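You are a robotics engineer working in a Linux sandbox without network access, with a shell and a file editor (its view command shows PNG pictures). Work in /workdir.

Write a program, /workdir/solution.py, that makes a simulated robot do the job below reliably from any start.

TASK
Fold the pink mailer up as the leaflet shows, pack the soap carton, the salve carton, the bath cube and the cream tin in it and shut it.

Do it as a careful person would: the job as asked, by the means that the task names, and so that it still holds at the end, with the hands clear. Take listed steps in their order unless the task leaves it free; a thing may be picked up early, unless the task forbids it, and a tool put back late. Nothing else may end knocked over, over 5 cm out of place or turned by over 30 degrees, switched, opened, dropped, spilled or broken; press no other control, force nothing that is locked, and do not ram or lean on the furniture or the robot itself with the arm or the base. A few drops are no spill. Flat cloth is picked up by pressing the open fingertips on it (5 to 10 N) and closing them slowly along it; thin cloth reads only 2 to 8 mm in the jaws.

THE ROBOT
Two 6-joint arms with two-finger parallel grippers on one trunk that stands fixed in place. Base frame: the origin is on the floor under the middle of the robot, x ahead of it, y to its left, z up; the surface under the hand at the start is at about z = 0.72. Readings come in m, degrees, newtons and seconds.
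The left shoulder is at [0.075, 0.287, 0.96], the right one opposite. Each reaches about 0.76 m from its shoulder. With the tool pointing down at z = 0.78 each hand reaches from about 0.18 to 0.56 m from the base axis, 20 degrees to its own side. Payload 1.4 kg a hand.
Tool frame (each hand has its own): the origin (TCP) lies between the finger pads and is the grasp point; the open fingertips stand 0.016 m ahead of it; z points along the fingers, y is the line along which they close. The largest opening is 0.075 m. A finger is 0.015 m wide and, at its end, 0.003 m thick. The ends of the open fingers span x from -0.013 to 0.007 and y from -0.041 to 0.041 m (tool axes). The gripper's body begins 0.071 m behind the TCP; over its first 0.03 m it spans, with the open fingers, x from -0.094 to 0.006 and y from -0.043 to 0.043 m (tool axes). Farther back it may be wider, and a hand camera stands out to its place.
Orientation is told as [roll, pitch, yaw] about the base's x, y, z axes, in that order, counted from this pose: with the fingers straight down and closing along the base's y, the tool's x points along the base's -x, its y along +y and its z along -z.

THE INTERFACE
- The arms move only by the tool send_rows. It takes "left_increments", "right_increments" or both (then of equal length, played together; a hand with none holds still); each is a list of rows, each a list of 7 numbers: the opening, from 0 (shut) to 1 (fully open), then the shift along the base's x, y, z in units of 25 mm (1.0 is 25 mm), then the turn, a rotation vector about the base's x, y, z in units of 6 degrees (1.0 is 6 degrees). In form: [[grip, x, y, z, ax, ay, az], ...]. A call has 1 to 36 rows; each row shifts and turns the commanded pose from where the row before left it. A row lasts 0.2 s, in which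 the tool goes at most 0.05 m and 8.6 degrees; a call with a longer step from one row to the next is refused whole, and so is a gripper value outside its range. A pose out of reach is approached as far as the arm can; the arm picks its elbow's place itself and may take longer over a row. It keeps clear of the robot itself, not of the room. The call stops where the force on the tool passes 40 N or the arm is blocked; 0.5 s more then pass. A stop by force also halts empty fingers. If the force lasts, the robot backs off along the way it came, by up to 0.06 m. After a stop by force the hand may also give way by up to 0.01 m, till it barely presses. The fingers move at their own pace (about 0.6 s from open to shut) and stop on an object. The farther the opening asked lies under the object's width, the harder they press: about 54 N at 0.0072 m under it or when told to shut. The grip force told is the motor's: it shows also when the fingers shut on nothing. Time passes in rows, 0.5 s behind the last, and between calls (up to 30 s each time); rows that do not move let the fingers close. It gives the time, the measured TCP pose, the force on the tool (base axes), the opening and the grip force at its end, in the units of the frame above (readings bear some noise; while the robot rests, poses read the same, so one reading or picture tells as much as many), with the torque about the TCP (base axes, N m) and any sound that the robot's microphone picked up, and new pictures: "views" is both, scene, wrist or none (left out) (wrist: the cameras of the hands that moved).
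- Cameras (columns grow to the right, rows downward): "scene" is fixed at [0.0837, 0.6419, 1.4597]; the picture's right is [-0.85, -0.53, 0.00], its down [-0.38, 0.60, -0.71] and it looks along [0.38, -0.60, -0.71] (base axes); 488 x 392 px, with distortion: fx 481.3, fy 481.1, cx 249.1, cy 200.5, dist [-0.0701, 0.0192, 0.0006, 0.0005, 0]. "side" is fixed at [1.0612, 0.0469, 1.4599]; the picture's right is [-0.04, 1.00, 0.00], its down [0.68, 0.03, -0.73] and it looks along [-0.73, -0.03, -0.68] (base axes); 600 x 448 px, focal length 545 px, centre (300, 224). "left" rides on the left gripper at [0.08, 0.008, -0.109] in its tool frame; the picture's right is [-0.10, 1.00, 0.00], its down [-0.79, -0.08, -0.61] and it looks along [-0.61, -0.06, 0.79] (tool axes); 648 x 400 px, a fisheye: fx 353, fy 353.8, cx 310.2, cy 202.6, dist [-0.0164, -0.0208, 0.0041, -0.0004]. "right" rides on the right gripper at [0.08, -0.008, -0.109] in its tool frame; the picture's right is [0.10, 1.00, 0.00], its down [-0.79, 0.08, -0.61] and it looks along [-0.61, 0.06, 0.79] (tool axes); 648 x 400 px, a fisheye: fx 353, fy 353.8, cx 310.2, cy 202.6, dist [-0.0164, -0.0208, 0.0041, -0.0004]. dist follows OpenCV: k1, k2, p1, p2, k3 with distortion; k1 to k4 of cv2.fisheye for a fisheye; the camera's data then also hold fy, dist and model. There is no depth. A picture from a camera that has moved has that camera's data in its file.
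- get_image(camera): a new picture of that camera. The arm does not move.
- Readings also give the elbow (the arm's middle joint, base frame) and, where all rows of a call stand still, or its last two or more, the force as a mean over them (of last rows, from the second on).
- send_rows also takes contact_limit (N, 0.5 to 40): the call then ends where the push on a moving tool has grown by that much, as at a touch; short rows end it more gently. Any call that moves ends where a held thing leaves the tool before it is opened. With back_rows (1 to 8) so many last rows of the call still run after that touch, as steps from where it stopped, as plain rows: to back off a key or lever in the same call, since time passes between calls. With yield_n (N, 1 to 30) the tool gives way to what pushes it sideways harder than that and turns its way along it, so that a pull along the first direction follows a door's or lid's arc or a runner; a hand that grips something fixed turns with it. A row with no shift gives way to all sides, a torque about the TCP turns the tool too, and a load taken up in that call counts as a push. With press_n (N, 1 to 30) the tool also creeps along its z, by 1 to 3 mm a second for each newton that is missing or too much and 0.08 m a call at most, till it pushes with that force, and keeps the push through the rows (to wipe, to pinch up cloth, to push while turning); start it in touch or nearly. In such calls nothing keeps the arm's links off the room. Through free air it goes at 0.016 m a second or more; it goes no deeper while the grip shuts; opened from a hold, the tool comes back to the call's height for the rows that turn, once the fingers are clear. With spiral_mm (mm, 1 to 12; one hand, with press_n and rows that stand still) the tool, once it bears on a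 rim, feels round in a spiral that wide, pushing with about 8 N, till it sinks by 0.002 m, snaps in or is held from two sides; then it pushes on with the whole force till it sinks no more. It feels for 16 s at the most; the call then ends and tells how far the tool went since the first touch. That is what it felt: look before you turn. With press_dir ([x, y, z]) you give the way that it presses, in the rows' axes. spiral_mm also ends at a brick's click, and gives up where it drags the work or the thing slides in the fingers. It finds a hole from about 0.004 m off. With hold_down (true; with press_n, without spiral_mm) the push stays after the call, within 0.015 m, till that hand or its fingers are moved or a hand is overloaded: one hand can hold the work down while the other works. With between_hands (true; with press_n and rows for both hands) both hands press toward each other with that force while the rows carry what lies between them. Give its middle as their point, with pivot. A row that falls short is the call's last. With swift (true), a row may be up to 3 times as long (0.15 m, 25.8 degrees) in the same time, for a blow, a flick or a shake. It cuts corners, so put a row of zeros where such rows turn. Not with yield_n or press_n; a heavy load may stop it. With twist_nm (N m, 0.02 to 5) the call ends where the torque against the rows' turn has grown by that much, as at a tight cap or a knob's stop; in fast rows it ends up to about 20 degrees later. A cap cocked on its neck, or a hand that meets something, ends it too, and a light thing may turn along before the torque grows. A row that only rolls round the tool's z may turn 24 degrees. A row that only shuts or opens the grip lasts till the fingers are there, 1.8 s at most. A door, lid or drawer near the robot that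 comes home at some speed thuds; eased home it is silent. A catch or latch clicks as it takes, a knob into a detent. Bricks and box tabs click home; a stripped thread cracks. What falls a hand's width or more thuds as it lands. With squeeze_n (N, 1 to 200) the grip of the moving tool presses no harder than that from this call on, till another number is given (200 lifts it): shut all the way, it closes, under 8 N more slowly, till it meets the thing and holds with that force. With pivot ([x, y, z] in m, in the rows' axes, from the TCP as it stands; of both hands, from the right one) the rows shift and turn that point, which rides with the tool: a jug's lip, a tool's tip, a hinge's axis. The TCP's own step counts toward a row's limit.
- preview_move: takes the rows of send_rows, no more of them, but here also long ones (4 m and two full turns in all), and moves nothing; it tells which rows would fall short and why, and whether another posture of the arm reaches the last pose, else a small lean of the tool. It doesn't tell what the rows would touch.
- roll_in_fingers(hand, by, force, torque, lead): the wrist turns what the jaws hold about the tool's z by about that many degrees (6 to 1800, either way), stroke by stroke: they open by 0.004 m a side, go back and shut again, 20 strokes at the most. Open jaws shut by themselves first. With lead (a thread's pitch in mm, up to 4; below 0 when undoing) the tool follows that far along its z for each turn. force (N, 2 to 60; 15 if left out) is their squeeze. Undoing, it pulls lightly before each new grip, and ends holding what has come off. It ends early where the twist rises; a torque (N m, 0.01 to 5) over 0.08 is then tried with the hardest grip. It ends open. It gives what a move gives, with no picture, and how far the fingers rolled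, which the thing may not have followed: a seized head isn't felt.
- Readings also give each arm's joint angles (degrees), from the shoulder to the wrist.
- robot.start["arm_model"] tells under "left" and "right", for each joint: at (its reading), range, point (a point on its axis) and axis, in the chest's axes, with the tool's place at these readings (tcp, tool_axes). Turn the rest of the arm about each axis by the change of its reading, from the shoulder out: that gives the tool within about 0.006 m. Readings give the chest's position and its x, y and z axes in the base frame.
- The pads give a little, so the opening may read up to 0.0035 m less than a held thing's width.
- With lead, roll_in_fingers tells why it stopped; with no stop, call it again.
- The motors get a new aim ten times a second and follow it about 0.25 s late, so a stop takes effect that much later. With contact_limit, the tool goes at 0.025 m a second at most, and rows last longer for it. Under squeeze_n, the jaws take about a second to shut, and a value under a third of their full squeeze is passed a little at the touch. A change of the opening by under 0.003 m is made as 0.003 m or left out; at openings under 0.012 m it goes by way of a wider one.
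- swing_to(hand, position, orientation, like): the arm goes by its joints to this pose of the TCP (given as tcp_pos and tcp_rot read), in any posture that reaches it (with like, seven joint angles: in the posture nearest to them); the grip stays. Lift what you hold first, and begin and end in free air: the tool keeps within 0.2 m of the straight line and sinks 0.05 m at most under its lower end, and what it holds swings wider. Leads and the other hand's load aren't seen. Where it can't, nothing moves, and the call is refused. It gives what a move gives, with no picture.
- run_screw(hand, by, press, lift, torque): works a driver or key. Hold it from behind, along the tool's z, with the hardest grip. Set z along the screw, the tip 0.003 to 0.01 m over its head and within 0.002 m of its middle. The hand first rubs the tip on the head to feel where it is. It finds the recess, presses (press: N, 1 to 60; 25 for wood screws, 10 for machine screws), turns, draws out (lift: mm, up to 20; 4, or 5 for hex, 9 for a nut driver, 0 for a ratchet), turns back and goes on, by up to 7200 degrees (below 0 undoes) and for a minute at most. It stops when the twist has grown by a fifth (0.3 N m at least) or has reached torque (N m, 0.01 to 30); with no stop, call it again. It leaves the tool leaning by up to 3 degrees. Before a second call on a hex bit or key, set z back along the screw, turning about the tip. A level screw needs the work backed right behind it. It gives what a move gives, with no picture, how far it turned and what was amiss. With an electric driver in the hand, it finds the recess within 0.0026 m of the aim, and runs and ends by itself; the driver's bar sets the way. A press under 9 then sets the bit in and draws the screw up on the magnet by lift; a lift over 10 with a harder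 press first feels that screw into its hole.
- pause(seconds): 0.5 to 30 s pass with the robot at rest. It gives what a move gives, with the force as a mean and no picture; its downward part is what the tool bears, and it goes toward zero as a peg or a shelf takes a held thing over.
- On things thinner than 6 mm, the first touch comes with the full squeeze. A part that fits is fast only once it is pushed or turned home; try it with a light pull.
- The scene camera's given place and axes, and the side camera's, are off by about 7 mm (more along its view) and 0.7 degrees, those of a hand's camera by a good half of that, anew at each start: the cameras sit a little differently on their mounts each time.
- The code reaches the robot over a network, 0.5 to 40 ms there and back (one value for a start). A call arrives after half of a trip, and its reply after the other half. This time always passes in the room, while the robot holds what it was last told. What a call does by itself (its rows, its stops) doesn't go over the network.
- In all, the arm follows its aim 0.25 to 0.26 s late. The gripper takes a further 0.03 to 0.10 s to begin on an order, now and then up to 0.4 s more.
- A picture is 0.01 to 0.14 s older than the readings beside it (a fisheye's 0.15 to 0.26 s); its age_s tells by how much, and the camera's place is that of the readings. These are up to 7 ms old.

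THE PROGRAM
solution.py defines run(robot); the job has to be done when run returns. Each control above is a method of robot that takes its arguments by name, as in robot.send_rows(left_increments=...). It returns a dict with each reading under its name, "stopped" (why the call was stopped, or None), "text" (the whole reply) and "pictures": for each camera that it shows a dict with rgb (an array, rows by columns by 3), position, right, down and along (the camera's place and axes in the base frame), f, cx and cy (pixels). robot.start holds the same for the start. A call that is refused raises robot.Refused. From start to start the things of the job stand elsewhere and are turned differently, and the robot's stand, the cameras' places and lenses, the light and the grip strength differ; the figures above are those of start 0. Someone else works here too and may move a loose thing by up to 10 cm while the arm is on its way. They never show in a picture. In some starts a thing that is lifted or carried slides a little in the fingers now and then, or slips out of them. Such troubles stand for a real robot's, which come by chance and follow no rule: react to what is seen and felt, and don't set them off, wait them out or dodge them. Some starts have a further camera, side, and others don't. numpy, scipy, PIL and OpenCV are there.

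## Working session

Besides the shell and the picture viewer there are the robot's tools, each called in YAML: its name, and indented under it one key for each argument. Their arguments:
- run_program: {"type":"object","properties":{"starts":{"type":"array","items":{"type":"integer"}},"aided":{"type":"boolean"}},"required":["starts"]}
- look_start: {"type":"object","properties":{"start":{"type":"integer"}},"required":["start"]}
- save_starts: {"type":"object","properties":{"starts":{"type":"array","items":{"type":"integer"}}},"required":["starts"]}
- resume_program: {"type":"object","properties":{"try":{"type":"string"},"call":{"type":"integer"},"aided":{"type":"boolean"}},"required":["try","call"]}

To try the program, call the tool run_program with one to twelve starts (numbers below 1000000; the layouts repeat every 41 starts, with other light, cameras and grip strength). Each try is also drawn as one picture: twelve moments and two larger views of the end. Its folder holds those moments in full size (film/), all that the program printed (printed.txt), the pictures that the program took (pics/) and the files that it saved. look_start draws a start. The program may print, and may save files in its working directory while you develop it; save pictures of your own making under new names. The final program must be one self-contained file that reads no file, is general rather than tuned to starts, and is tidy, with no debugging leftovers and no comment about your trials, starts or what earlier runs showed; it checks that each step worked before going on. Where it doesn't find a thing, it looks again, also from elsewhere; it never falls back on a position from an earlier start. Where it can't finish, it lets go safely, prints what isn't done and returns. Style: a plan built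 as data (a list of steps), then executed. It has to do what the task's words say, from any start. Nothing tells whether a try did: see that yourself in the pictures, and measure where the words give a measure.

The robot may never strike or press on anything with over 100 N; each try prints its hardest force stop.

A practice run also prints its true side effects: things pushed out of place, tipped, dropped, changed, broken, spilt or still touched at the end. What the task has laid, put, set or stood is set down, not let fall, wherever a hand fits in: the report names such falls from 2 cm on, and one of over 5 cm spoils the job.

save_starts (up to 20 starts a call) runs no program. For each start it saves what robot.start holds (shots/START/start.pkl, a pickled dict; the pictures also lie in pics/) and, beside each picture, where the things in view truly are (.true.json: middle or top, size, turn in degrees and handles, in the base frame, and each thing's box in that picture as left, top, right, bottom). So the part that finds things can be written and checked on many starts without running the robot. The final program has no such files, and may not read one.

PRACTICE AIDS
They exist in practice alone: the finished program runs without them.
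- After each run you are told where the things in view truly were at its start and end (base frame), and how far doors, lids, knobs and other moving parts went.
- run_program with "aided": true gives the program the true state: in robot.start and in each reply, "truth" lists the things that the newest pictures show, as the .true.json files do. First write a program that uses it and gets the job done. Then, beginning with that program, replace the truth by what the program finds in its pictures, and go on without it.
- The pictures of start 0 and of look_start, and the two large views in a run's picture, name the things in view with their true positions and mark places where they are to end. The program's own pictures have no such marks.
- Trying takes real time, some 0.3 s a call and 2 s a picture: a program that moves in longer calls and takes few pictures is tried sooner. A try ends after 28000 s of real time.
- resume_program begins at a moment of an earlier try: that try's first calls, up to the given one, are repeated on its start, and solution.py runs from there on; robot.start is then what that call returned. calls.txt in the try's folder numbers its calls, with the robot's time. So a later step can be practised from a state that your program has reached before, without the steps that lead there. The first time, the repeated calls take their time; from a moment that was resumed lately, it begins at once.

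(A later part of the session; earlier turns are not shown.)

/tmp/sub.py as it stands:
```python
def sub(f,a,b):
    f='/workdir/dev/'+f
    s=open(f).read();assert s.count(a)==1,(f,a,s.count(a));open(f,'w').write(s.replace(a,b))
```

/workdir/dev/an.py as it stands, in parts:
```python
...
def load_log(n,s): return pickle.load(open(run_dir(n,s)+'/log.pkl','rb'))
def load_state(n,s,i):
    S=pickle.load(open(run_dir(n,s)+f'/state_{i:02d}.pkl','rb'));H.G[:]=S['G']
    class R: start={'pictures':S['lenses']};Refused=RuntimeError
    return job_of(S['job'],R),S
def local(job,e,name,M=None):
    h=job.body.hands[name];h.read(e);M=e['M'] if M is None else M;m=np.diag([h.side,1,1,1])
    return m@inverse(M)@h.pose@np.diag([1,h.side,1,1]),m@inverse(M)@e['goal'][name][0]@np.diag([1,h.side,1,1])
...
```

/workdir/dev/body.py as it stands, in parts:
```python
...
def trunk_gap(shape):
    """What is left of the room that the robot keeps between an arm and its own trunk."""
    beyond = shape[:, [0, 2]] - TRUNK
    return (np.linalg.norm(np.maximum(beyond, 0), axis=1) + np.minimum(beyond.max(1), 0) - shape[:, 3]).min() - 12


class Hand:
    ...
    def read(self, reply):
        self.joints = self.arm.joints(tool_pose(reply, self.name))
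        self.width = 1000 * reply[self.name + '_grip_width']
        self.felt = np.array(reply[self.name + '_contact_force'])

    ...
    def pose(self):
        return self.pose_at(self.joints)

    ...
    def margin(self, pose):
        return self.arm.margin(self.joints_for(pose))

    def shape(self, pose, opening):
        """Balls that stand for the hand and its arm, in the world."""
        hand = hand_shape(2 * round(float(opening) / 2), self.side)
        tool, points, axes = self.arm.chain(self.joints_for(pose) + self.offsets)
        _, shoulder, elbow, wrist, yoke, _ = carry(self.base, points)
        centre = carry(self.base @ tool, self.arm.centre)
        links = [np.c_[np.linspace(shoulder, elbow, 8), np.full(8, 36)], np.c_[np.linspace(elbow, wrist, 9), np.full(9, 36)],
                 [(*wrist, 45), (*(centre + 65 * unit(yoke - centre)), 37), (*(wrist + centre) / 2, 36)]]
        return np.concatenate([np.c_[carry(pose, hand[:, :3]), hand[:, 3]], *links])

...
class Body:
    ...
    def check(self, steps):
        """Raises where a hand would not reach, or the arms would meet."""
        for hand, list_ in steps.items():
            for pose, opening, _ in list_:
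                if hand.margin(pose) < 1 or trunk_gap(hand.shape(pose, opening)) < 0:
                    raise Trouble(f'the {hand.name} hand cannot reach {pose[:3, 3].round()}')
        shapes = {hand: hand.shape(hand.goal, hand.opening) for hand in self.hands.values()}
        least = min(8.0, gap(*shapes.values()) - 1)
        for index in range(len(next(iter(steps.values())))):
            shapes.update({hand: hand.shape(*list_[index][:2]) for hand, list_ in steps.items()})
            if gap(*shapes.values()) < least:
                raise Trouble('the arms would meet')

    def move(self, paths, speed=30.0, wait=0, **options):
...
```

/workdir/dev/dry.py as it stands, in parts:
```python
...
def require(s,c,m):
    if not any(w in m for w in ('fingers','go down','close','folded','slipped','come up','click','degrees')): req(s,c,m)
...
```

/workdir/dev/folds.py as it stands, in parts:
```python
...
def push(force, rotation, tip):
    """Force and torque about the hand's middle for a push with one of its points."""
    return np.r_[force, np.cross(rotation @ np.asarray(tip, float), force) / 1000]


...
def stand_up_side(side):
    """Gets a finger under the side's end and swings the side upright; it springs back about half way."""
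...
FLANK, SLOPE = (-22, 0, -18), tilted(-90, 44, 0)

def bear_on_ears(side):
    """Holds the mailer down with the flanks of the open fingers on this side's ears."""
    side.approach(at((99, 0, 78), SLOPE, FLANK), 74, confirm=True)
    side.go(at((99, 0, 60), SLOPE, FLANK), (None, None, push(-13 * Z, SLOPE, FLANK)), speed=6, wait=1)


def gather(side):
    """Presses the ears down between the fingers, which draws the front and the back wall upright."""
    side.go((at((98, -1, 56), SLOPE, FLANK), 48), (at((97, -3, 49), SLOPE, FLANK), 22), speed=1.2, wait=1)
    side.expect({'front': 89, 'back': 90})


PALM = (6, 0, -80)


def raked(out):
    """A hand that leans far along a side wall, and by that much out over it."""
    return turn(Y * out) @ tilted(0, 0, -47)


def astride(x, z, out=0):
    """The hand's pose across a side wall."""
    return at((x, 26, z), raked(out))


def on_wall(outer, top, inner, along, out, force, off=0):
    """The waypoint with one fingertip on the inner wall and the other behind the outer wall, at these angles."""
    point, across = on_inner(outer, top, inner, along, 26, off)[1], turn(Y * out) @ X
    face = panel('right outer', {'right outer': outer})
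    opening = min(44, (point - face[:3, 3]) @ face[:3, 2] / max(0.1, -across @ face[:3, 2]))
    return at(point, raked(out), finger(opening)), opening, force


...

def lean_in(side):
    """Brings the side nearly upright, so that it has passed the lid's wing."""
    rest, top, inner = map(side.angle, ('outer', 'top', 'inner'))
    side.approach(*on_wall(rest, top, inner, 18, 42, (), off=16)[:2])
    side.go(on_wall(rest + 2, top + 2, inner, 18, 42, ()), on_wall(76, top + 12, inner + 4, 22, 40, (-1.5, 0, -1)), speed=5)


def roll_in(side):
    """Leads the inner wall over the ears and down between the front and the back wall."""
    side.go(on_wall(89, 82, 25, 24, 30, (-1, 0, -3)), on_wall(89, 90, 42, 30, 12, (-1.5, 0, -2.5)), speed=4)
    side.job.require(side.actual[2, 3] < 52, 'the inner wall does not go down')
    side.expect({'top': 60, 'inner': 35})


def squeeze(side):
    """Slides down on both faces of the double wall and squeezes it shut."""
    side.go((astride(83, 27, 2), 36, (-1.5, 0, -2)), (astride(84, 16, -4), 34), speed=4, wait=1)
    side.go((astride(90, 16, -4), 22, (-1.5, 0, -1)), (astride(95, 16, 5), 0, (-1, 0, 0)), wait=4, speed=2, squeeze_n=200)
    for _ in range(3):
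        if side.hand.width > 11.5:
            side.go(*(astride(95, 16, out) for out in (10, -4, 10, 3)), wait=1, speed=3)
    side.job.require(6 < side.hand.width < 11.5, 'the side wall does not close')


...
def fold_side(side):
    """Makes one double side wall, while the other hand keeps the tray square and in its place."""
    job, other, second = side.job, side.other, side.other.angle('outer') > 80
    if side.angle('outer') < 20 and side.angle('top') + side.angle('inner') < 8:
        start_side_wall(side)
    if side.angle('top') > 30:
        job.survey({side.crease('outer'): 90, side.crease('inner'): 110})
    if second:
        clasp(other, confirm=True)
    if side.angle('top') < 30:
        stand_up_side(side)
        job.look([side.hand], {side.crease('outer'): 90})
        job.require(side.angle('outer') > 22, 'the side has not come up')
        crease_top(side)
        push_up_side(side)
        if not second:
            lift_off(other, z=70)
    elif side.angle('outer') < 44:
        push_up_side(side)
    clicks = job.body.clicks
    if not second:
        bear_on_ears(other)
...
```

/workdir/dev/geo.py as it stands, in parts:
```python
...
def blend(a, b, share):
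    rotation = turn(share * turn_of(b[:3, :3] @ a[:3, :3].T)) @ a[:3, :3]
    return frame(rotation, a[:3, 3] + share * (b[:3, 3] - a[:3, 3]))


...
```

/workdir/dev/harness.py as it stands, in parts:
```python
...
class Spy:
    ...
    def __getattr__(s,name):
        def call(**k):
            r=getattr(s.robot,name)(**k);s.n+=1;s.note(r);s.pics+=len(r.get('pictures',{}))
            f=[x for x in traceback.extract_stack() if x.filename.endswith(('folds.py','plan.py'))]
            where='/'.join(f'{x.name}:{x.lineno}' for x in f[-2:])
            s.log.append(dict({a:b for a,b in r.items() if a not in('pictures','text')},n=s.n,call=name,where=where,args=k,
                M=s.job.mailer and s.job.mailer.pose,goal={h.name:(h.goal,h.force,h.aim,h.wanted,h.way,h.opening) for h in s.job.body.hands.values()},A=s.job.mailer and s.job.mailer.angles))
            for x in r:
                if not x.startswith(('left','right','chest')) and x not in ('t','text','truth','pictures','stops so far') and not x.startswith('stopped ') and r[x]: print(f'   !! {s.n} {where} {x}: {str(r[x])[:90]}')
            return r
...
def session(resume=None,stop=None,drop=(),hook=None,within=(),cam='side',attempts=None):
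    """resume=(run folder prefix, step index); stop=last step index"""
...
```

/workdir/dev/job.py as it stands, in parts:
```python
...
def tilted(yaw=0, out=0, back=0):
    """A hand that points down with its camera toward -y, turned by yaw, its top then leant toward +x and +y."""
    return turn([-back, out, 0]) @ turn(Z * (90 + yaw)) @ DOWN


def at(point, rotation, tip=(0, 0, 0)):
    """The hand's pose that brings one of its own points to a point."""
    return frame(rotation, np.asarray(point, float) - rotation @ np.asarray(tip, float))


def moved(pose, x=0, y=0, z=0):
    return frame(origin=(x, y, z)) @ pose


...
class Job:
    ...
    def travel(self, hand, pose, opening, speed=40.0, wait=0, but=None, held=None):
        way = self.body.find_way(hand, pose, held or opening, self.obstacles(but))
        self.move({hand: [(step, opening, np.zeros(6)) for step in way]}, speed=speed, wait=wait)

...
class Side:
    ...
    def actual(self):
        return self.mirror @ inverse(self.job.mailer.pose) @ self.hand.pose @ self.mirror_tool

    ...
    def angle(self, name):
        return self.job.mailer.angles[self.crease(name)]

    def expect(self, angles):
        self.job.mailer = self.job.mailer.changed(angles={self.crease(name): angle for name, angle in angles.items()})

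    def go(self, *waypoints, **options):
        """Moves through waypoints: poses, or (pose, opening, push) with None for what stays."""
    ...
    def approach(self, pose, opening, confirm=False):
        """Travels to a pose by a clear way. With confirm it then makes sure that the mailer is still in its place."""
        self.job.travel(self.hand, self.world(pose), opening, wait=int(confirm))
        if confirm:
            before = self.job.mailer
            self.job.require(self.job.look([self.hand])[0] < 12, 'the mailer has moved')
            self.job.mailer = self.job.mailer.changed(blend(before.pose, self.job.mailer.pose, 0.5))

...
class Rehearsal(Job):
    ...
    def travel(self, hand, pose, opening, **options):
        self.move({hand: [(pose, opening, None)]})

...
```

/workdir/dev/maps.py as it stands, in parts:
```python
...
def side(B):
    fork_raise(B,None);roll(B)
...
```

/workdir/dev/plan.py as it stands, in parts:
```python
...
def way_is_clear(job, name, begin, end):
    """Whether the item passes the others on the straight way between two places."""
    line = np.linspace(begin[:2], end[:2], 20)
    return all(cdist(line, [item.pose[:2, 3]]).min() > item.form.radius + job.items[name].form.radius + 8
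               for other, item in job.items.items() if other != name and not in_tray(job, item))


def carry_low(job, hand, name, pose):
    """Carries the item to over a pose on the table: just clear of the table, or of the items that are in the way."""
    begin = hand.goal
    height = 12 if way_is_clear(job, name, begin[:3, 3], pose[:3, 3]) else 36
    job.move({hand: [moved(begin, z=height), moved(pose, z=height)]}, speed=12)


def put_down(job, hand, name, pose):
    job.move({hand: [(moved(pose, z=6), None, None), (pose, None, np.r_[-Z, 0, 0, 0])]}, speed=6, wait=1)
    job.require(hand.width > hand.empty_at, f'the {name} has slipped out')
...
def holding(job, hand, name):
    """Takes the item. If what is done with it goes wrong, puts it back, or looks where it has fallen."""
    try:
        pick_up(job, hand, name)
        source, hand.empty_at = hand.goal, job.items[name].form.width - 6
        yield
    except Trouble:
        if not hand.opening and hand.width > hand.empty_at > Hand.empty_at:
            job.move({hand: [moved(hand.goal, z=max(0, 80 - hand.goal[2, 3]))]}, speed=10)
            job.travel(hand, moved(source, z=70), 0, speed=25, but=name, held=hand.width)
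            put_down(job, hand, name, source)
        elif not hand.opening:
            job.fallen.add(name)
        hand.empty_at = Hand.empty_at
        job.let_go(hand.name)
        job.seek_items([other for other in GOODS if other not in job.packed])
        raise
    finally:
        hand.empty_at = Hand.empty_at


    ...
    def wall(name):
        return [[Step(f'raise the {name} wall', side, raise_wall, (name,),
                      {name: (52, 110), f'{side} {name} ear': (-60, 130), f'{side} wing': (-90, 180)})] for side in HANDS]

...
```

```bash
cd /workdir/dev; cat > /tmp/e.py <<'E'
import sys; sys.path.insert(0,'/tmp')
from sub import sub
s=open('folds.py').read()
a=s.index('def bear_on_ears'); b=s.index('PALM = ')
s=s[:a]+'''def bear_on_ears(side):
    """Holds the mailer down with the flanks of the open fingers on this side's ears, as far from the root of either."""
    back, front = (56 * math.cos(math.radians(side.angle(wall))) for wall in ('back', 'front'))
    y = 1 + (back - front) / 2
    side.approach(at((99, y, 78), SLOPE, FLANK), 74, confirm=True)
    side.go(at((99, y, 60), SLOPE, FLANK), (None, None, push(-13 * Z, SLOPE, FLANK)), speed=6, wait=1)


def gather(side, opening, wait=1):
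    """Leads the ears with the fingers that bear on them: the nearer these are, the farther in lean front and back wall."""
    side.go((at((97, 0, 46 + opening / 5), SLOPE, FLANK), opening), speed=1, wait=wait)
    side.expect({'front': 89, 'back': 90})


def tuck_ears(side):
    """Pushes both ears in, so that they do not stand over the flat side."""
    rotation = tilted(-90, 35, 0)
    side.approach(at((135, 0, 38), rotation), 44, confirm=True)
    side.go(at((84, 0, 34), rotation), speed=8, wait=1)
    side.go(at((135, 0, 42), rotation), speed=14)
    side.expect({'front ear': 88, 'back ear': 88})


'''+s[b:]
a=s.index('def roll_in'); b=s.index('def squeeze')
s=s[:a]+'''def roll_in(side, gathering):
    """Leads the inner wall over the ears and down between the front and the back wall, which get more room if it sticks."""
    leaning, level = side.here, on_wall(89, 82, 25, 24, 30, (-1, 0, -3))
    for opening in (34, 39, 45):
        if gathering:
            gather(side.other, opening, wait=2)
        side.go(level, speed=4, wait=1)
        if side.actual[2, 3] < level[0][2, 3] + 5.5:
            break
        side.go((leaning, None, (-1.5, 0, 0)), speed=4)
    side.go(on_wall(89, 90, 42, 30, 12, (-1.5, 0, -2.5)), speed=4)
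    side.job.require(side.actual[2, 3] < 52, 'the inner wall does not go down')
    side.expect({'top': 60, 'inner': 35})


'''+s[b:]
open('folds.py','w').write(s)
sub('folds.py','''        lean_in(side)
        roll_in(side)
    if not second:
        gather(other)
''','''        lean_in(side)
        if not second:
            gather(other, 27)
        roll_in(side, not second)
    if not second:
        gather(other, 27)
''')
sub('folds.py','''    if side.angle('top') < 30:
        stand_up_side(side)
''','''    if side.angle('top') < 30:
        if second:
            tuck_ears(side)
        stand_up_side(side)
''')
sub('plan.py','''    height = 12 if way_is_clear(job, name, begin[:3, 3], pose[:3, 3]) else 36
    job.move({hand: [moved(begin, z=height), moved(pose, z=height)]}, speed=12)
''','''    height = 12 if way_is_clear(job, name, begin[:3, 3], pose[:3, 3]) else 36
    if all(hand.reaches(moved(blend(begin, pose, part), z=height), 0, 2) for part in np.linspace(0, 1, 25)[1:]):
        job.move({hand: [moved(begin, z=height), moved(pose, z=height)]}, speed=12)
    else:
        carry_high(job, hand, name, pose)
''')
sub('plan.py','''def carry_low(''','''def carry_high(job, hand, name, pose):
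    job.move({hand: [moved(hand.goal, z=max(0, 80 - hand.goal[2, 3]))]}, speed=10)
    job.travel(hand, moved(pose, z=70), 0, speed=25, but=name, held=hand.width)


def carry_low(''')
sub('plan.py','''            job.move({hand: [moved(hand.goal, z=max(0, 80 - hand.goal[2, 3]))]}, speed=10)
            job.travel(hand, moved(source, z=70), 0, speed=25, but=name, held=hand.width)
            put_down''','''            carry_high(job, hand, name, source)
            put_down''')
sub('body.py','''    def shape(self, pose, opening):''','''    def reaches(self, pose, opening, spare=0):
        return self.margin(pose) >= 1 + spare and trunk_gap(self.shape(pose, opening)) >= spare

    def shape(self, pose, opening):''')
sub('body.py','''if hand.margin(pose) < 1 or trunk_gap(hand.shape(pose, opening)) < 0:''','''if not hand.reaches(pose, opening):''')
E
python3 /tmp/e.py; cat > /tmp/t.py <<'E'
from an import *
import folds as F
print(F.on_wall(89, 82, 25, 24, 30, (-1, 0, -3))[0][:3,3], F.on_wall(76, 67, 16, 22, 40, ())[0][:3,3],F.on_wall(89, 90, 42, 30, 12, ())[0][:3,3])
for n,s,a,b in((116,3,365,386),(116,2,360,378),(116,18,356,374),(116,5,357,375)):
    job,S=load_state(n,s,7)
    for e in load_log(n,s):
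        if e['call']=='send_rows' and ('roll_in' in e['where'] or 'lean_in' in e['where']) :
            name='left' if 'left_increments' in e['args'] else 'right';p,g=local(job,e,name);print(s,e['n'],e['where'].split('/')[-1],name,p[:3,3],(p-g)[:3,3],round(e[name+'_grip_width']*1000,1))
E
python3 - < /tmp/t.py; python3 dry.py 3 | tail -20
```

```text
[84.8 26.  46.1] [99.4 26.  60.4] [84.7 26.  37.5]
3 332 lean_in:239 right [146.5  24.5  70.6] [-0.8 -1.5  0. ] 17.1
3 333 lean_in:240 right [98.1 24.5 59.1] [-1.3 -1.5 -1.2] 32.2
3 335 roll_in:245 right [87.  28.5 37.9] [2.3 2.5 0.4] 31.9
3 336 roll_in:245 left [69.4  0.6 47.7] [ 0.7  3.6 -3.7] 21.0
3 337 roll_in:245 right [85.4 26.1 35.5] [ 0.7  0.1 -2. ] 31.9
3 338 roll_in:247 right [84.4 22.7 12.3] [ 0.4 -3.3 -3.7] 32.5
3 339 roll_in:248 right [95.9 24.2 14.4] [ 0.9 -1.8 -1.6] 9.0
3 379 lean_in:239 left [149.3  20.8  64.1] [ 2.  -5.2 -6.5] 17.1
3 380 lean_in:240 left [99.4 24.4 55.9] [ 0.  -1.6 -4.5] 33.3
3 381 roll_in:245 left [84.7 27.5 37.3] [ 0.1  1.5 -0.2] 30.2
3 382 roll_in:247 left [82.7 29.1 16.2] [-1.3  3.1  0.2] 34.2
3 383 roll_in:248 left [95.1 28.8 17.5] [0.1 2.8 1.5] 9.2
2 317 lean_in:239 right [149.4  23.   66.5] [ 2.1 -3.  -4.1] 17.1
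2 318 lean_in:240 right [100.   25.8  60.7] [ 0.6 -0.2  0.4] 33.1
2 320 roll_in:245 right [87.5 32.1 46.6] [2.8 6.1 9.1] 31.2
2 321 roll_in:245 left [74.1 -2.7 45. ] [ 5.4  0.3 -6.4] 21.7
2 322 roll_in:245 right [85.2 30.8 41.5] [0.6 4.8 4. ] 30.8
2 323 roll_in:247 right [82.4 27.1 15.2] [-1.6  1.1 -0.8] 32.7
2 324 roll_in:248 right [93.9 26.9 17.3] [-1.1  0.9  1.3] 8.7
2 371 lean_in:239 left [150.6  19.   61.7] [ 3.3 -7.  -8.9] 17.1
2 372 lean_in:240 left [98.1 23.4 57.9] [-1.3 -2.6 -2.5] 33.1
2 373 roll_in:245 left [84.  23.4 35.2] [-0.6 -2.6 -2.2] 31.9
2 374 roll_in:247 left [83.8 26.9 15.7] [-0.2  0.9 -0.3] 32.3
2 375 roll_in:248 left [94.6 28.3 17.2] [-0.4  2.3  1.2] 9.1
18 321 lean_in:239 right [148.4  24.2  67.6] [ 1.1 -1.8 -3. ] 17.0
18 322 lean_in:240 right [98.9 25.2 59.8] [-0.5 -0.8 -0.6] 31.6
18 324 roll_in:245 right [86.9 28.4 39.9] [2.3 2.4 2.4] 31.0
18 325 roll_in:247 right [84.9 30.6 19.5] [0.9 4.6 3.5] 34.1
18 326 roll_in:248 right [95.9 29.7 20.1] [0.9 3.7 4.1] 9.0
18 367 lean_in:239 left [146.8  23.9  63.8] [-0.6 -2.1 -6.8] 17.0
18 368 lean_in:240 left [96.4 27.  56.5] [-3.   1.  -3.8] 33.2
18 369 roll_in:245 left [84.9 27.1 34.3] [ 0.3  1.1 -3.2] 30.1
18 370 roll_in:247 left [83.4 31.2 16.4] [-0.6  5.2  0.4] 33.8
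18 371 roll_in:248 left [93.5 33.4 18.3] [-1.5  7.4  2.3] 9.0
5 323 lean_in:239 right [147.1  24.1  68.5] [-0.2 -1.9 -2.1] 17.2
5 324 lean_in:240 right [97.  27.2 62.6] [-2.4  1.2  2.2] 30.7
5 326 roll_in:245 right [84.3 25.9 36.3] [-0.3 -0.1 -1.1] 30.0
5 327 roll_in:247 right [82.5 29.1 18.6] [-1.5  3.1  2.6] 34.0
5 328 roll_in:248 right [95.5 30.7 20.6] [0.5 4.7 4.6] 8.9
5 368 lean_in:239 left [143.6  24.5  66.4] [-3.7 -1.5 -4.2] 17.2
5 369 lean_in:240 left [97.1 26.9 58.7] [-2.3  0.9 -1.7] 33.0
5 370 roll_in:245 left [83.2 25.7 35.5] [-1.5 -0.3 -2. ] 30.4
5 371 roll_in:247 left [81.7 29.3 18.2] [-2.3  3.3  2.2] 34.3
5 372 roll_in:248 left [94.3 30.6 20.4] [-0.7  4.6  4.4] 8.9
3 [449. 122. -95.] 300.0 [382.  74. -64.]l [ 372.   85. -118.]l [424. -20. -92.]l 0 D Aso 1 D 2 Asa Acr D 3 4 5 6 7 8 9 10 11 12 | t 912 n 312 p 194 cpu 39
```

```bash
cd /workdir; python3 - <<'E'
import sys; sys.path.insert(0,'/tmp')
from sub import sub
sub('dev/folds.py',"side.approach(at((135, 0, 38), rotation), 44, confirm=True)","side.approach(at((135, 0, 38), rotation), 44)")
sub('dev/folds.py',"side.actual[2, 3] < 52,","side.actual[2, 3] < 49,")
E
cat > solution.py <<'E'
import sys; sys.path.insert(0,'/workdir/dev')
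from harness import *
run=session(attempts=2,within=dict(roll_in=12,gather=12,shut_lid=12),cam='side scene left')
E
```

```text
Traceback (most recent call last):
  File "<stdin>", line 3, in <module>
  File "/tmp/sub.py", line 3, in sub
    s=open(f).read();assert s.count(a)==1,(f,a,s.count(a));open(f,'w').write(s.replace(a,b))
      ~~~~^^^
FileNotFoundError: [Errno 2] No such file or directory: '/workdir/dev/dev/folds.py'
```

run_program:
  starts: [13,24,9,12,0,7,21,30,33,37]
  aided: true

```text
start 13: the program ran to its end; ended at 1215 s after 855 calls; force stops 0; side effects: parcel on the floor; parcel soap on the floor; parcel balm on the floor; parcel tin on the floor; picture: runs/119_start13/film.png
truly, at the start (base frame, m): pink mailer middle [0.468, 0.018, 0.721], turned -120.0 degrees; soap carton middle [0.482, 0.367, 0.73], turned -86.0 degrees; pink mailer inside top [0.471, 0.016, 0.723], turned -120.0 degrees; salve carton middle [0.476, -0.241, 0.73], turned -54.0 degrees; bath cube middle [0.547, 0.392, 0.731], turned -83.0 degrees; cream tin middle [0.554, -0.264, 0.729], turned -85.0 degrees; pink mailer right front ear middle [0.337, -0.043, 0.721], turned to -0.0 degrees (shut 90.0, open 0.0); pink mailer right inner wall middle [0.371, -0.147, 0.721], turned to 0.0 degrees (shut 90.0, open 0.0); pink mailer right wall top middle [0.387, -0.12, 0.721], turned to 0.0 degrees (shut 90.0, open 0.0); pink mailer right outer wall middle [0.403, -0.092, 0.721], turned to -0.0 degrees (shut 90.0, open 0.0); pink mailer front wall middle [0.397, 0.06, 0.721], turned to 0.0 degrees (shut 90.0, open 0.0); pink mailer right back ear middle [0.478, -0.125, 0.721], turned to 0.0 degrees (shut 90.0, open 0.0); pink mailer back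 wall middle [0.54, -0.024, 0.721], turned to -0.0 degrees (shut 90.0, open 0.0); pink mailer left front ear middle [0.458, 0.162, 0.721], turned to -0.0 degrees (shut 90.0, open 0.0); pink mailer right lid wing middle [0.555, -0.159, 0.721], turned to 0.0 degrees (shut 90.0, open 0.0); pink mailer left outer wall middle [0.533, 0.128, 0.721], turned to -0.0 degrees (shut 90.0, open 0.0)
truly, at the end (base frame, m): pink mailer middle [0.388, -0.441, 0.1], turned 53.0 degrees; salve carton middle [0.5, -0.317, 0.01], turned -5.0 degrees
truly, parts that move: pink mailer right front ear turns from 90 (shut) to 0 (open) degrees: -0 at the start, -34.9 to 158.9 on the way, 89.5 at the end; pink mailer right inner wall turns from 90 (shut) to 0 (open) degrees: 0 at the start, 0 to 109.1 on the way, 86.4 at the end; pink mailer right wall top turns from 90 (shut) to 0 (open) degrees: 0 at the start, -0.4 to 98.9 on the way, 92.8 at the end; pink mailer right outer wall turns from 90 (shut) to 0 (open) degrees: -0 at the start, -0.1 to 90.3 on the way, 89.5 at the end; pink mailer front wall turns from 90 (shut) to 0 (open) degrees: 0 at the start, 0 to 139.5 on the way, 89.5 at the end; pink mailer right back ear turns from 90 (shut) to 0 (open) degrees: 0 at the start, -1.3 to 155.6 on the way, 89.5 at the end; pink mailer back wall turns from 90 (shut) to 0 (open) degrees: -0 at the start, -0 to 136.8 on the way, 91.3 at the end; pink mailer left front ear turns from 90 (shut) to 0 (open) degrees: -0 at the start, -1.2 to 159.5 on the way, 89.5 at the end
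shut the lid: the mailer is not seen well
Traceback (most recent call last):
numpy._core._exceptions._ArrayMemoryError: Unable to allocate 143. PiB for an array with shape (20187479865429568,) and data type float64
end [12] call 855 t 1215 real 2622 cpu 103 pics 476

start 24: the program ran to its end; ended at 262 s after 139 calls; force stops 0; side effects: none; picture: runs/119_start24/film.png
truly, at the start (base frame, m): pink mailer middle [0.267, 0.03, 0.721], turned -66.0 degrees; soap carton middle [0.255, 0.352, 0.73], turned -65.0 degrees; pink mailer inside top [0.27, 0.032, 0.723], turned -66.0 degrees; salve carton middle [0.257, -0.205, 0.73], turned -112.0 degrees; bath cube middle [0.343, 0.391, 0.731], turned -112.0 degrees; cream tin middle [0.37, -0.261, 0.729], turned -101.0 degrees; pink mailer left lid wing middle [0.372, 0.196, 0.721], turned to 0.0 degrees (shut 90.0, open 0.0); pink mailer left back ear middle [0.292, 0.172, 0.721], turned to 0.0 degrees (shut 90.0, open 0.0); pink mailer lid middle [0.416, 0.098, 0.721], turned to -0.0 degrees (shut 90.0, open 0.0); pink mailer left outer wall middle [0.214, 0.146, 0.721], turned to -0.0 degrees (shut 90.0, open 0.0); pink mailer back wall middle [0.342, 0.064, 0.721], turned to -0.0 degrees (shut 90.0, open 0.0); pink mailer left wall top middle [0.201, 0.176, 0.721], turned to 0.0 degrees (shut 90.0, open 0.0); pink mailer left inner wall middle [0.188, 0.204, 0.721], turned to 0.0 degrees (shut 90.0, open 0.0); pink mailer right front ear middle [0.241, -0.112, 0.721], turned to -0.0 degrees (shut 90.0, open 0.0); pink mailer right outer wall middle [0.319, -0.086, 0.721], turned to -0.0 degrees (shut 90.0, open 0.0); pink mailer tuck flap middle [0.487, 0.13, 0.721], turned to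 -0.0 degrees (shut 90.0, open 0.0)
truly, at the end (base frame, m): pink mailer middle [0.307, 0.008, 0.722], turned -77.0 degrees; soap carton middle [0.252, 0.349, 0.73], turned -66.0 degrees; pink mailer inside top [0.311, 0.009, 0.723], turned -77.0 degrees; salve carton middle [0.257, -0.205, 0.73], turned -112.0 degrees; bath cube middle [0.343, 0.391, 0.731], turned -112.0 degrees; cream tin middle [0.37, -0.261, 0.729], turned -101.0 degrees; pink mailer right inner wall middle [0.352, -0.178, 0.722], turned to -0.0 degrees (shut 90.0, open 0.0); pink mailer left inner wall middle [0.262, 0.195, 0.722], turned to -0.0 degrees (shut 90.0, open 0.0); pink mailer right wall top middle [0.344, -0.147, 0.722], turned to 0.1 degrees (shut 90.0, open 0.0); pink mailer left back ear middle [0.359, 0.143, 0.722], turned to 0.0 degrees (shut 90.0, open 0.0); pink mailer right front ear middle [0.255, -0.126, 0.722], turned to 0.0 degrees (shut 90.0, open 0.0); pink mailer left wall top middle [0.27, 0.164, 0.722], turned to 0.0 degrees (shut 90.0, open 0.0); pink mailer right outer wall middle [0.337, -0.116, 0.722], turned to -0.0 degrees (shut 90.0, open 0.0); pink mailer left lid wing middle [0.442, 0.152, 0.722], turned to 0.0 degrees (shut 90.0, open 0.0); pink mailer left outer wall middle [0.277, 0.132, 0.722], turned to 0.0 degrees (shut 90.0, open 0.0); pink mailer right back ear middle [0.414, -0.088, 0.722], turned to 0.0 degrees (shut 90.0, open 0.0)
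truly, parts that move: pink mailer left lid wing turns from 90 (shut) to 0 (open) degrees: 0 at the start, 0 to 0 on the way, 0 at the end; pink mailer left back ear turns from 90 (shut) to 0 (open) degrees: 0 at the start, 0 to 0 on the way, 0 at the end; pink mailer lid turns from 90 (shut) to 0 (open) degrees: -0 at the start, -0 to -0 on the way, 0 at the end; pink mailer left outer wall turns from 90 (shut) to 0 (open) degrees: -0 at the start, -0 to -0 on the way, 0 at the end; pink mailer back wall turns from 90 (shut) to 0 (open) degrees: -0 at the start, -0 to -0 on the way, -0 at the end; pink mailer left wall top turns from 90 (shut) to 0 (open) degrees: 0 at the start, 0 to 0 on the way, 0 at the end; pink mailer left inner wall turns from 90 (shut) to 0 (open) degrees: 0 at the start, 0 to 0 on the way, -0 at the end; pink mailer right front ear turns from 90 (shut) to 0 (open) degrees: -0 at the start, -0 to -0 on the way, 0 at the end
raise the back wall: the left hand cannot reach [266. 507.  80.]
raise the back wall: the left hand cannot reach [265. 493.  79.]
STOPPED could not raise the back wall
end [0] call 139 t 262 real 463 cpu 41 pics 61

start 9: the program ran to its end; ended at 704 s after 362 calls; force stops 2, the hardest at 46 N; side effects: parcel left dust is still touched; picture: runs/119_start9/film.png
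truly, at the start (base frame, m): pink mailer middle [0.476, 0.05, 0.721], turned -71.0 degrees; soap carton middle [0.402, 0.414, 0.73], turned -78.0 degrees; pink mailer inside top [0.48, 0.052, 0.723], turned -71.0 degrees; salve carton middle [0.422, -0.249, 0.73], turned -111.0 degrees; bath cube middle [0.515, 0.401, 0.731], turned -109.0 degrees; cream tin middle [0.53, -0.235, 0.729], turned -97.0 degrees; pink mailer left front ear middle [0.36, 0.135, 0.721], turned to -0.0 degrees (shut 90.0, open 0.0); pink mailer left inner wall middle [0.412, 0.231, 0.721], turned to 0.0 degrees (shut 90.0, open 0.0); pink mailer left wall top middle [0.423, 0.201, 0.721], turned to 0.0 degrees (shut 90.0, open 0.0); pink mailer left outer wall middle [0.434, 0.17, 0.721], turned to -0.0 degrees (shut 90.0, open 0.0); pink mailer right front ear middle [0.439, -0.089, 0.721], turned to -0.0 degrees (shut 90.0, open 0.0); pink mailer front wall middle [0.398, 0.023, 0.721], turned to 0.0 degrees (shut 90.0, open 0.0); pink mailer left back ear middle [0.514, 0.189, 0.721], turned to 0.0 degrees (shut 90.0, open 0.0); pink mailer right outer wall middle [0.519, -0.07, 0.721], turned to -0.0 degrees (shut 90.0, open 0.0); pink mailer right wall top middle [0.529, -0.101, 0.721], turned to 0.0 degrees (shut 90.0, open 0.0); pink mailer right inner wall middle [0.54, -0.131, 0.721], turned to 0.0 degrees (shut 90.0, open 0.0)
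truly, at the end (base frame, m): pink mailer middle [0.296, -0.311, 0.723], turned -15.0 degrees; soap carton middle [0.402, 0.414, 0.73], turned -78.0 degrees; pink mailer inside top [0.297, -0.307, 0.725], turned -15.0 degrees; salve carton middle [0.536, -0.348, 0.73], turned -110.0 degrees; bath cube middle [0.515, 0.401, 0.731], turned -109.0 degrees; cream tin middle [0.582, -0.232, 0.729], turned -96.0 degrees; pink mailer tuck flap middle [0.282, -0.223, 0.908], turned to 0.0 degrees (shut 90.0, open 0.0); pink mailer lid middle [0.293, -0.237, 0.833], turned to 0.5 degrees (shut 90.0, open 0.0); pink mailer right lid wing middle [0.396, -0.265, 0.855], turned to -0.4 degrees (shut 90.0, open 0.0); pink mailer right inner wall middle [0.386, -0.338, 0.804], turned to 72.6 degrees (shut 90.0, open 0.0); pink mailer right wall top middle [0.414, -0.345, 0.797], turned to 37.4 degrees (shut 90.0, open 0.0); pink mailer right front ear middle [0.374, -0.37, 0.771], turned to 82.8 degrees (shut 90.0, open 0.0); pink mailer front wall middle [0.276, -0.368, 0.748], turned to 81.1 degrees (shut 90.0, open 0.0); pink mailer right back ear middle [0.393, -0.301, 0.775], turned to 79.7 degrees (shut 90.0, open 0.0); pink mailer left lid wing middle [0.191, -0.21, 0.812], turned to 0.4 degrees (shut 90.0, open 0.0); pink mailer right outer wall middle [0.402, -0.341, 0.768], turned to 51.4 degrees (shut 90.0, open 0.0)
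truly, parts that move: pink mailer left front ear turns from 90 (shut) to 0 (open) degrees: -0 at the start, -1.2 to 158.8 on the way, 68.6 at the end; pink mailer left inner wall turns from 90 (shut) to 0 (open) degrees: 0 at the start, 0 to 37.6 on the way, 13.6 at the end; pink mailer left wall top turns from 90 (shut) to 0 (open) degrees: 0 at the start, -0.4 to 0.3 on the way, -0.4 at the end; pink mailer left outer wall turns from 90 (shut) to 0 (open) degrees: -0 at the start, -0 to 1.2 on the way, 0.4 at the end; pink mailer right front ear turns from 90 (shut) to 0 (open) degrees: -0 at the start, -35 to 159.9 on the way, 82.8 at the end; pink mailer front wall turns from 90 (shut) to 0 (open) degrees: 0 at the start, 0 to 138.5 on the way, 81.1 at the end; pink mailer left back ear turns from 90 (shut) to 0 (open) degrees: 0 at the start, -29.2 to 154.9 on the way, 61.6 at the end; pink mailer right outer wall turns from 90 (shut) to 0 (open) degrees: -0 at the start, -0.1 to 90.4 on the way, 51.4 at the end
fold the right side wall: a move was stopped: stopped in row 11 (right hand): the force on the tool passed its limit at 46 N (the readings are from after the stop); the commanded pose is now the measured one
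fold the right side wall: the mailer is not seen well
STOPPED could not fold the right side wall
end [6] call 362 t 704 real 1445 cpu 66 pics 156

start 12: the program ran to its end; ended at 1249 s after 868 calls; force stops 0; side effects: none; picture: runs/119_start12/film.png
truly, at the start (base frame, m): pink mailer middle [0.452, -0.045, 0.721], turned -134.0 degrees; soap carton middle [0.397, 0.222, 0.73], turned -66.0 degrees; pink mailer inside top [0.455, -0.048, 0.723], turned -134.0 degrees; salve carton middle [0.431, -0.346, 0.73], turned -79.0 degrees; bath cube middle [0.496, 0.255, 0.731], turned -84.0 degrees; cream tin middle [0.515, -0.387, 0.729], turned -104.0 degrees; pink mailer front wall middle [0.392, 0.012, 0.721], turned to 0.0 degrees (shut 90.0, open 0.0); pink mailer right inner wall middle [0.319, -0.184, 0.721], turned to 0.0 degrees (shut 90.0, open 0.0); pink mailer right wall top middle [0.341, -0.161, 0.721], turned to 0.0 degrees (shut 90.0, open 0.0); pink mailer right outer wall middle [0.363, -0.137, 0.721], turned to -0.0 degrees (shut 90.0, open 0.0); pink mailer right back ear middle [0.429, -0.187, 0.721], turned to 0.0 degrees (shut 90.0, open 0.0); pink mailer left front ear middle [0.475, 0.097, 0.721], turned to -0.0 degrees (shut 90.0, open 0.0); pink mailer right front ear middle [0.311, -0.074, 0.721], turned to -0.0 degrees (shut 90.0, open 0.0); pink mailer right lid wing middle [0.496, -0.238, 0.721], turned to 0.0 degrees (shut 90.0, open 0.0); pink mailer left outer wall middle [0.54, 0.047, 0.721], turned to -0.0 degrees (shut 90.0, open 0.0); pink mailer back wall middle [0.512, -0.103, 0.721], turned to -0.0 degrees (shut 90.0, open 0.0)
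truly, at the end (base frame, m): pink mailer right wall top middle [0.407, -0.131, 0.779], turned to 92.9 degrees (shut 90.0, open 0.0); pink mailer left wall top middle [0.424, 0.059, 0.779], turned to 94.0 degrees (shut 90.0, open 0.0); pink mailer right outer wall middle [0.407, -0.134, 0.751], turned to 89.5 degrees (shut 90.0, open 0.0); pink mailer left outer wall middle [0.424, 0.062, 0.751], turned to 89.5 degrees (shut 90.0, open 0.0); pink mailer right inner wall middle [0.407, -0.127, 0.751], turned to 86.4 degrees (shut 90.0, open 0.0); pink mailer right lid wing middle [0.409, -0.118, 0.756], turned to 103.2 degrees (shut 90.0, open 0.0); pink mailer left inner wall middle [0.424, 0.055, 0.751], turned to 85.3 degrees (shut 90.0, open 0.0); pink mailer left lid wing middle [0.424, 0.046, 0.757], turned to 103.2 degrees (shut 90.0, open 0.0); pink mailer lid middle [0.416, -0.036, 0.777], turned to 91.3 degrees (shut 90.0, open 0.0); pink mailer front wall middle [0.361, -0.031, 0.75], turned to 89.2 degrees (shut 90.0, open 0.0); pink mailer back wall middle [0.469, -0.041, 0.751], turned to 91.2 degrees (shut 90.0, open 0.0)
truly, parts that move: pink mailer front wall turns from 90 (shut) to 0 (open) degrees: 0 at the start, 0 to 139.5 on the way, 89.2 at the end; pink mailer right inner wall turns from 90 (shut) to 0 (open) degrees: 0 at the start, 0 to 108.5 on the way, 86.4 at the end; pink mailer right wall top turns from 90 (shut) to 0 (open) degrees: 0 at the start, -0.5 to 105.1 on the way, 92.9 at the end; pink mailer right outer wall turns from 90 (shut) to 0 (open) degrees: -0 at the start, -0.1 to 90.4 on the way, 89.5 at the end; pink mailer right back ear turns from 90 (shut) to 0 (open) degrees: 0 at the start, -29 to 155 on the way, 89.5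 at the end; pink mailer left front ear turns from 90 (shut) to 0 (open) degrees: -0 at the start, -35 to 156.6 on the way, 89.5 at the end; pink mailer right front ear turns from 90 (shut) to 0 (open) degrees: -0 at the start, -1.2 to 160 on the way, 89.5 at the end; pink mailer right lid wing turns from 90 (shut) to 0 (open) degrees: 0 at the start, 0 to 172 on the way, 103.2 at the end
lift the end of the left side: the left inner is at 5 degrees
end [13] call 868 t 1248 real 2677 cpu 95 pics 477

start 0: the program ran to its end; ended at 1175 s after 869 calls; force stops 0; side effects: none; picture: runs/119_start0/film.png
truly, at the start (base frame, m): pink mailer middle [0.352, 0.014, 0.721], turned -128.0 degrees; soap carton middle [0.289, 0.289, 0.73], turned -107.0 degrees; pink mailer inside top [0.355, 0.012, 0.723], turned -128.0 degrees; salve carton middle [0.328, -0.306, 0.73], turned -106.0 degrees; bath cube middle [0.409, 0.355, 0.731], turned -76.0 degrees; cream tin middle [0.417, -0.26, 0.729], turned -75.0 degrees; pink mailer right back ear middle [0.343, -0.129, 0.721], turned to 0.0 degrees (shut 90.0, open 0.0); pink mailer right outer wall middle [0.273, -0.086, 0.721], turned to -0.0 degrees (shut 90.0, open 0.0); pink mailer right wall top middle [0.253, -0.111, 0.721], turned to 0.0 degrees (shut 90.0, open 0.0); pink mailer right inner wall middle [0.233, -0.136, 0.721], turned to 0.0 degrees (shut 90.0, open 0.0); pink mailer right lid wing middle [0.415, -0.173, 0.721], turned to 0.0 degrees (shut 90.0, open 0.0); pink mailer back wall middle [0.418, -0.037, 0.721], turned to -0.0 degrees (shut 90.0, open 0.0); pink mailer right front ear middle [0.215, -0.028, 0.721], turned to -0.0 degrees (shut 90.0, open 0.0); pink mailer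 front wall middle [0.287, 0.066, 0.721], turned to 0.0 degrees (shut 90.0, open 0.0); pink mailer lid middle [0.481, -0.087, 0.721], turned to -0.0 degrees (shut 90.0, open 0.0); pink mailer left front ear middle [0.362, 0.158, 0.721], turned to -0.0 degrees (shut 90.0, open 0.0)
truly, at the end (base frame, m): pink mailer middle [0.403, -0.047, 0.721], turned -96.0 degrees; soap carton middle [0.407, -0.002, 0.733], turned 171.0 degrees; pink mailer inside top [0.407, -0.047, 0.723], turned -96.0 degrees; salve carton middle [0.404, -0.045, 0.733], turned 172.0 degrees; cream tin middle [0.369, -0.085, 0.732], turned 4.0 degrees; pink mailer right lid wing middle [0.394, -0.128, 0.797], turned to 103.3 degrees (shut 90.0, open 0.0); pink mailer right wall top middle [0.394, -0.141, 0.779], turned to 93.9 degrees (shut 90.0, open 0.0); pink mailer right outer wall middle [0.393, -0.145, 0.751], turned to 89.5 degrees (shut 90.0, open 0.0); pink mailer left lid wing middle [0.411, 0.035, 0.797], turned to 103.5 degrees (shut 90.0, open 0.0); pink mailer left wall top middle [0.413, 0.048, 0.779], turned to 93.9 degrees (shut 90.0, open 0.0); pink mailer lid middle [0.416, -0.048, 0.813], turned to 50.7 degrees (shut 90.0, open 0.0); pink mailer tuck flap middle [0.352, -0.041, 0.836], turned to 59.6 degrees (shut 90.0, open 0.0); pink mailer left outer wall middle [0.414, 0.051, 0.751], turned to 89.5 degrees (shut 90.0, open 0.0); pink mailer back wall middle [0.457, -0.052, 0.751], turned to 90.3 degrees (shut 90.0, open 0.0); pink mailer front wall middle [0.35, -0.041, 0.75], turned to 90.6 degrees (shut 90.0, open 0.0); mailer leaflet middle [0.77, 0.02, 0.853], turned -90.0 degrees
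truly, parts that move: pink mailer right back ear turns from 90 (shut) to 0 (open) degrees: 0 at the start, -29.2 to 157.2 on the way, 89.5 at the end; pink mailer right outer wall turns from 90 (shut) to 0 (open) degrees: -0 at the start, -0.1 to 90.5 on the way, 89.5 at the end; pink mailer right wall top turns from 90 (shut) to 0 (open) degrees: 0 at the start, -0.4 to 112.2 on the way, 93.9 at the end; pink mailer right inner wall turns from 90 (shut) to 0 (open) degrees: 0 at the start, 0 to 108.4 on the way, 85.4 at the end; pink mailer right lid wing turns from 90 (shut) to 0 (open) degrees: 0 at the start, 0 to 172 on the way, 103.3 at the end; pink mailer back wall turns from 90 (shut) to 0 (open) degrees: -0 at the start, -0 to 138.2 on the way, 90.3 at the end; pink mailer right front ear turns from 90 (shut) to 0 (open) degrees: -0 at the start, -1.2 to 164.6 on the way, 89.5 at the end; pink mailer front wall turns from 90 (shut) to 0 (open) degrees: 0 at the start, 0 to 139.1 on the way, 90.6 at the end
shut the lid: the lid is at 52 degrees
shut the lid: the right hand cannot reach [415. -91.  79.]
STOPPED could not shut the lid
end [12] call 869 t 1175 real 2572 cpu 89 pics 490

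start 7: the program ran to its end; ended at 505 s after 269 calls; force stops 0; side effects: none; picture: runs/119_start7/film.png
truly, at the start (base frame, m): pink mailer middle [0.474, 0.115, 0.721], turned -64.0 degrees; soap carton middle [0.397, 0.42, 0.73], turned -113.0 degrees; pink mailer inside top [0.478, 0.117, 0.723], turned -64.0 degrees; salve carton middle [0.392, -0.218, 0.73], turned -79.0 degrees; bath cube middle [0.515, 0.434, 0.731], turned -96.0 degrees; cream tin middle [0.526, -0.19, 0.729], turned -105.0 degrees; pink mailer front wall middle [0.399, 0.079, 0.721], turned to 0.0 degrees (shut 90.0, open 0.0); pink mailer right front ear middle [0.452, -0.027, 0.721], turned to -0.0 degrees (shut 90.0, open 0.0); pink mailer left front ear middle [0.349, 0.187, 0.721], turned to -0.0 degrees (shut 90.0, open 0.0); pink mailer left outer wall middle [0.419, 0.23, 0.721], turned to -0.0 degrees (shut 90.0, open 0.0); pink mailer left wall top middle [0.405, 0.259, 0.721], turned to 0.0 degrees (shut 90.0, open 0.0); pink mailer left inner wall middle [0.391, 0.288, 0.721], turned to 0.0 degrees (shut 90.0, open 0.0); pink mailer right outer wall middle [0.529, 0.0, 0.721], turned to -0.0 degrees (shut 90.0, open 0.0); pink mailer right wall top middle [0.543, -0.029, 0.721], turned to 0.0 degrees (shut 90.0, open 0.0); pink mailer right inner wall middle [0.557, -0.058, 0.721], turned to 0.0 degrees (shut 90.0, open 0.0); pink mailer left back ear middle [0.497, 0.257, 0.721], turned to 0.0 degrees (shut 90.0, open 0.0)
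truly, at the end (base frame, m): pink mailer middle [0.425, -0.028, 0.722], turned -94.0 degrees; soap carton middle [0.397, 0.42, 0.73], turned -113.0 degrees; pink mailer inside top [0.429, -0.028, 0.723], turned -94.0 degrees; salve carton middle [0.428, -0.39, 0.73], turned -109.0 degrees; bath cube middle [0.515, 0.434, 0.731], turned -96.0 degrees; cream tin middle [0.526, -0.19, 0.729], turned -105.0 degrees; pink mailer right lid wing middle [0.509, -0.142, 0.826], turned to 0.0 degrees (shut 90.0, open 0.0); pink mailer left lid wing middle [0.524, 0.074, 0.826], turned to 0.1 degrees (shut 90.0, open 0.0); pink mailer right back ear middle [0.481, -0.151, 0.747], turned to -1.2 degrees (shut 90.0, open 0.0); pink mailer left inner wall middle [0.438, 0.163, 0.722], turned to -0.0 degrees (shut 90.0, open 0.0); pink mailer left back ear middle [0.496, 0.086, 0.748], turned to 1.0 degrees (shut 90.0, open 0.0); pink mailer right inner wall middle [0.412, -0.219, 0.722], turned to 0.0 degrees (shut 90.0, open 0.0); pink mailer left wall top middle [0.436, 0.131, 0.722], turned to 0.2 degrees (shut 90.0, open 0.0); pink mailer right wall top middle [0.414, -0.188, 0.722], turned to 0.2 degrees (shut 90.0, open 0.0); pink mailer left front ear middle [0.372, 0.094, 0.748], turned to -6.9 degrees (shut 90.0, open 0.0); pink mailer left outer wall middle [0.434, 0.099, 0.721], turned to 0.0 degrees (shut 90.0, open 0.0)
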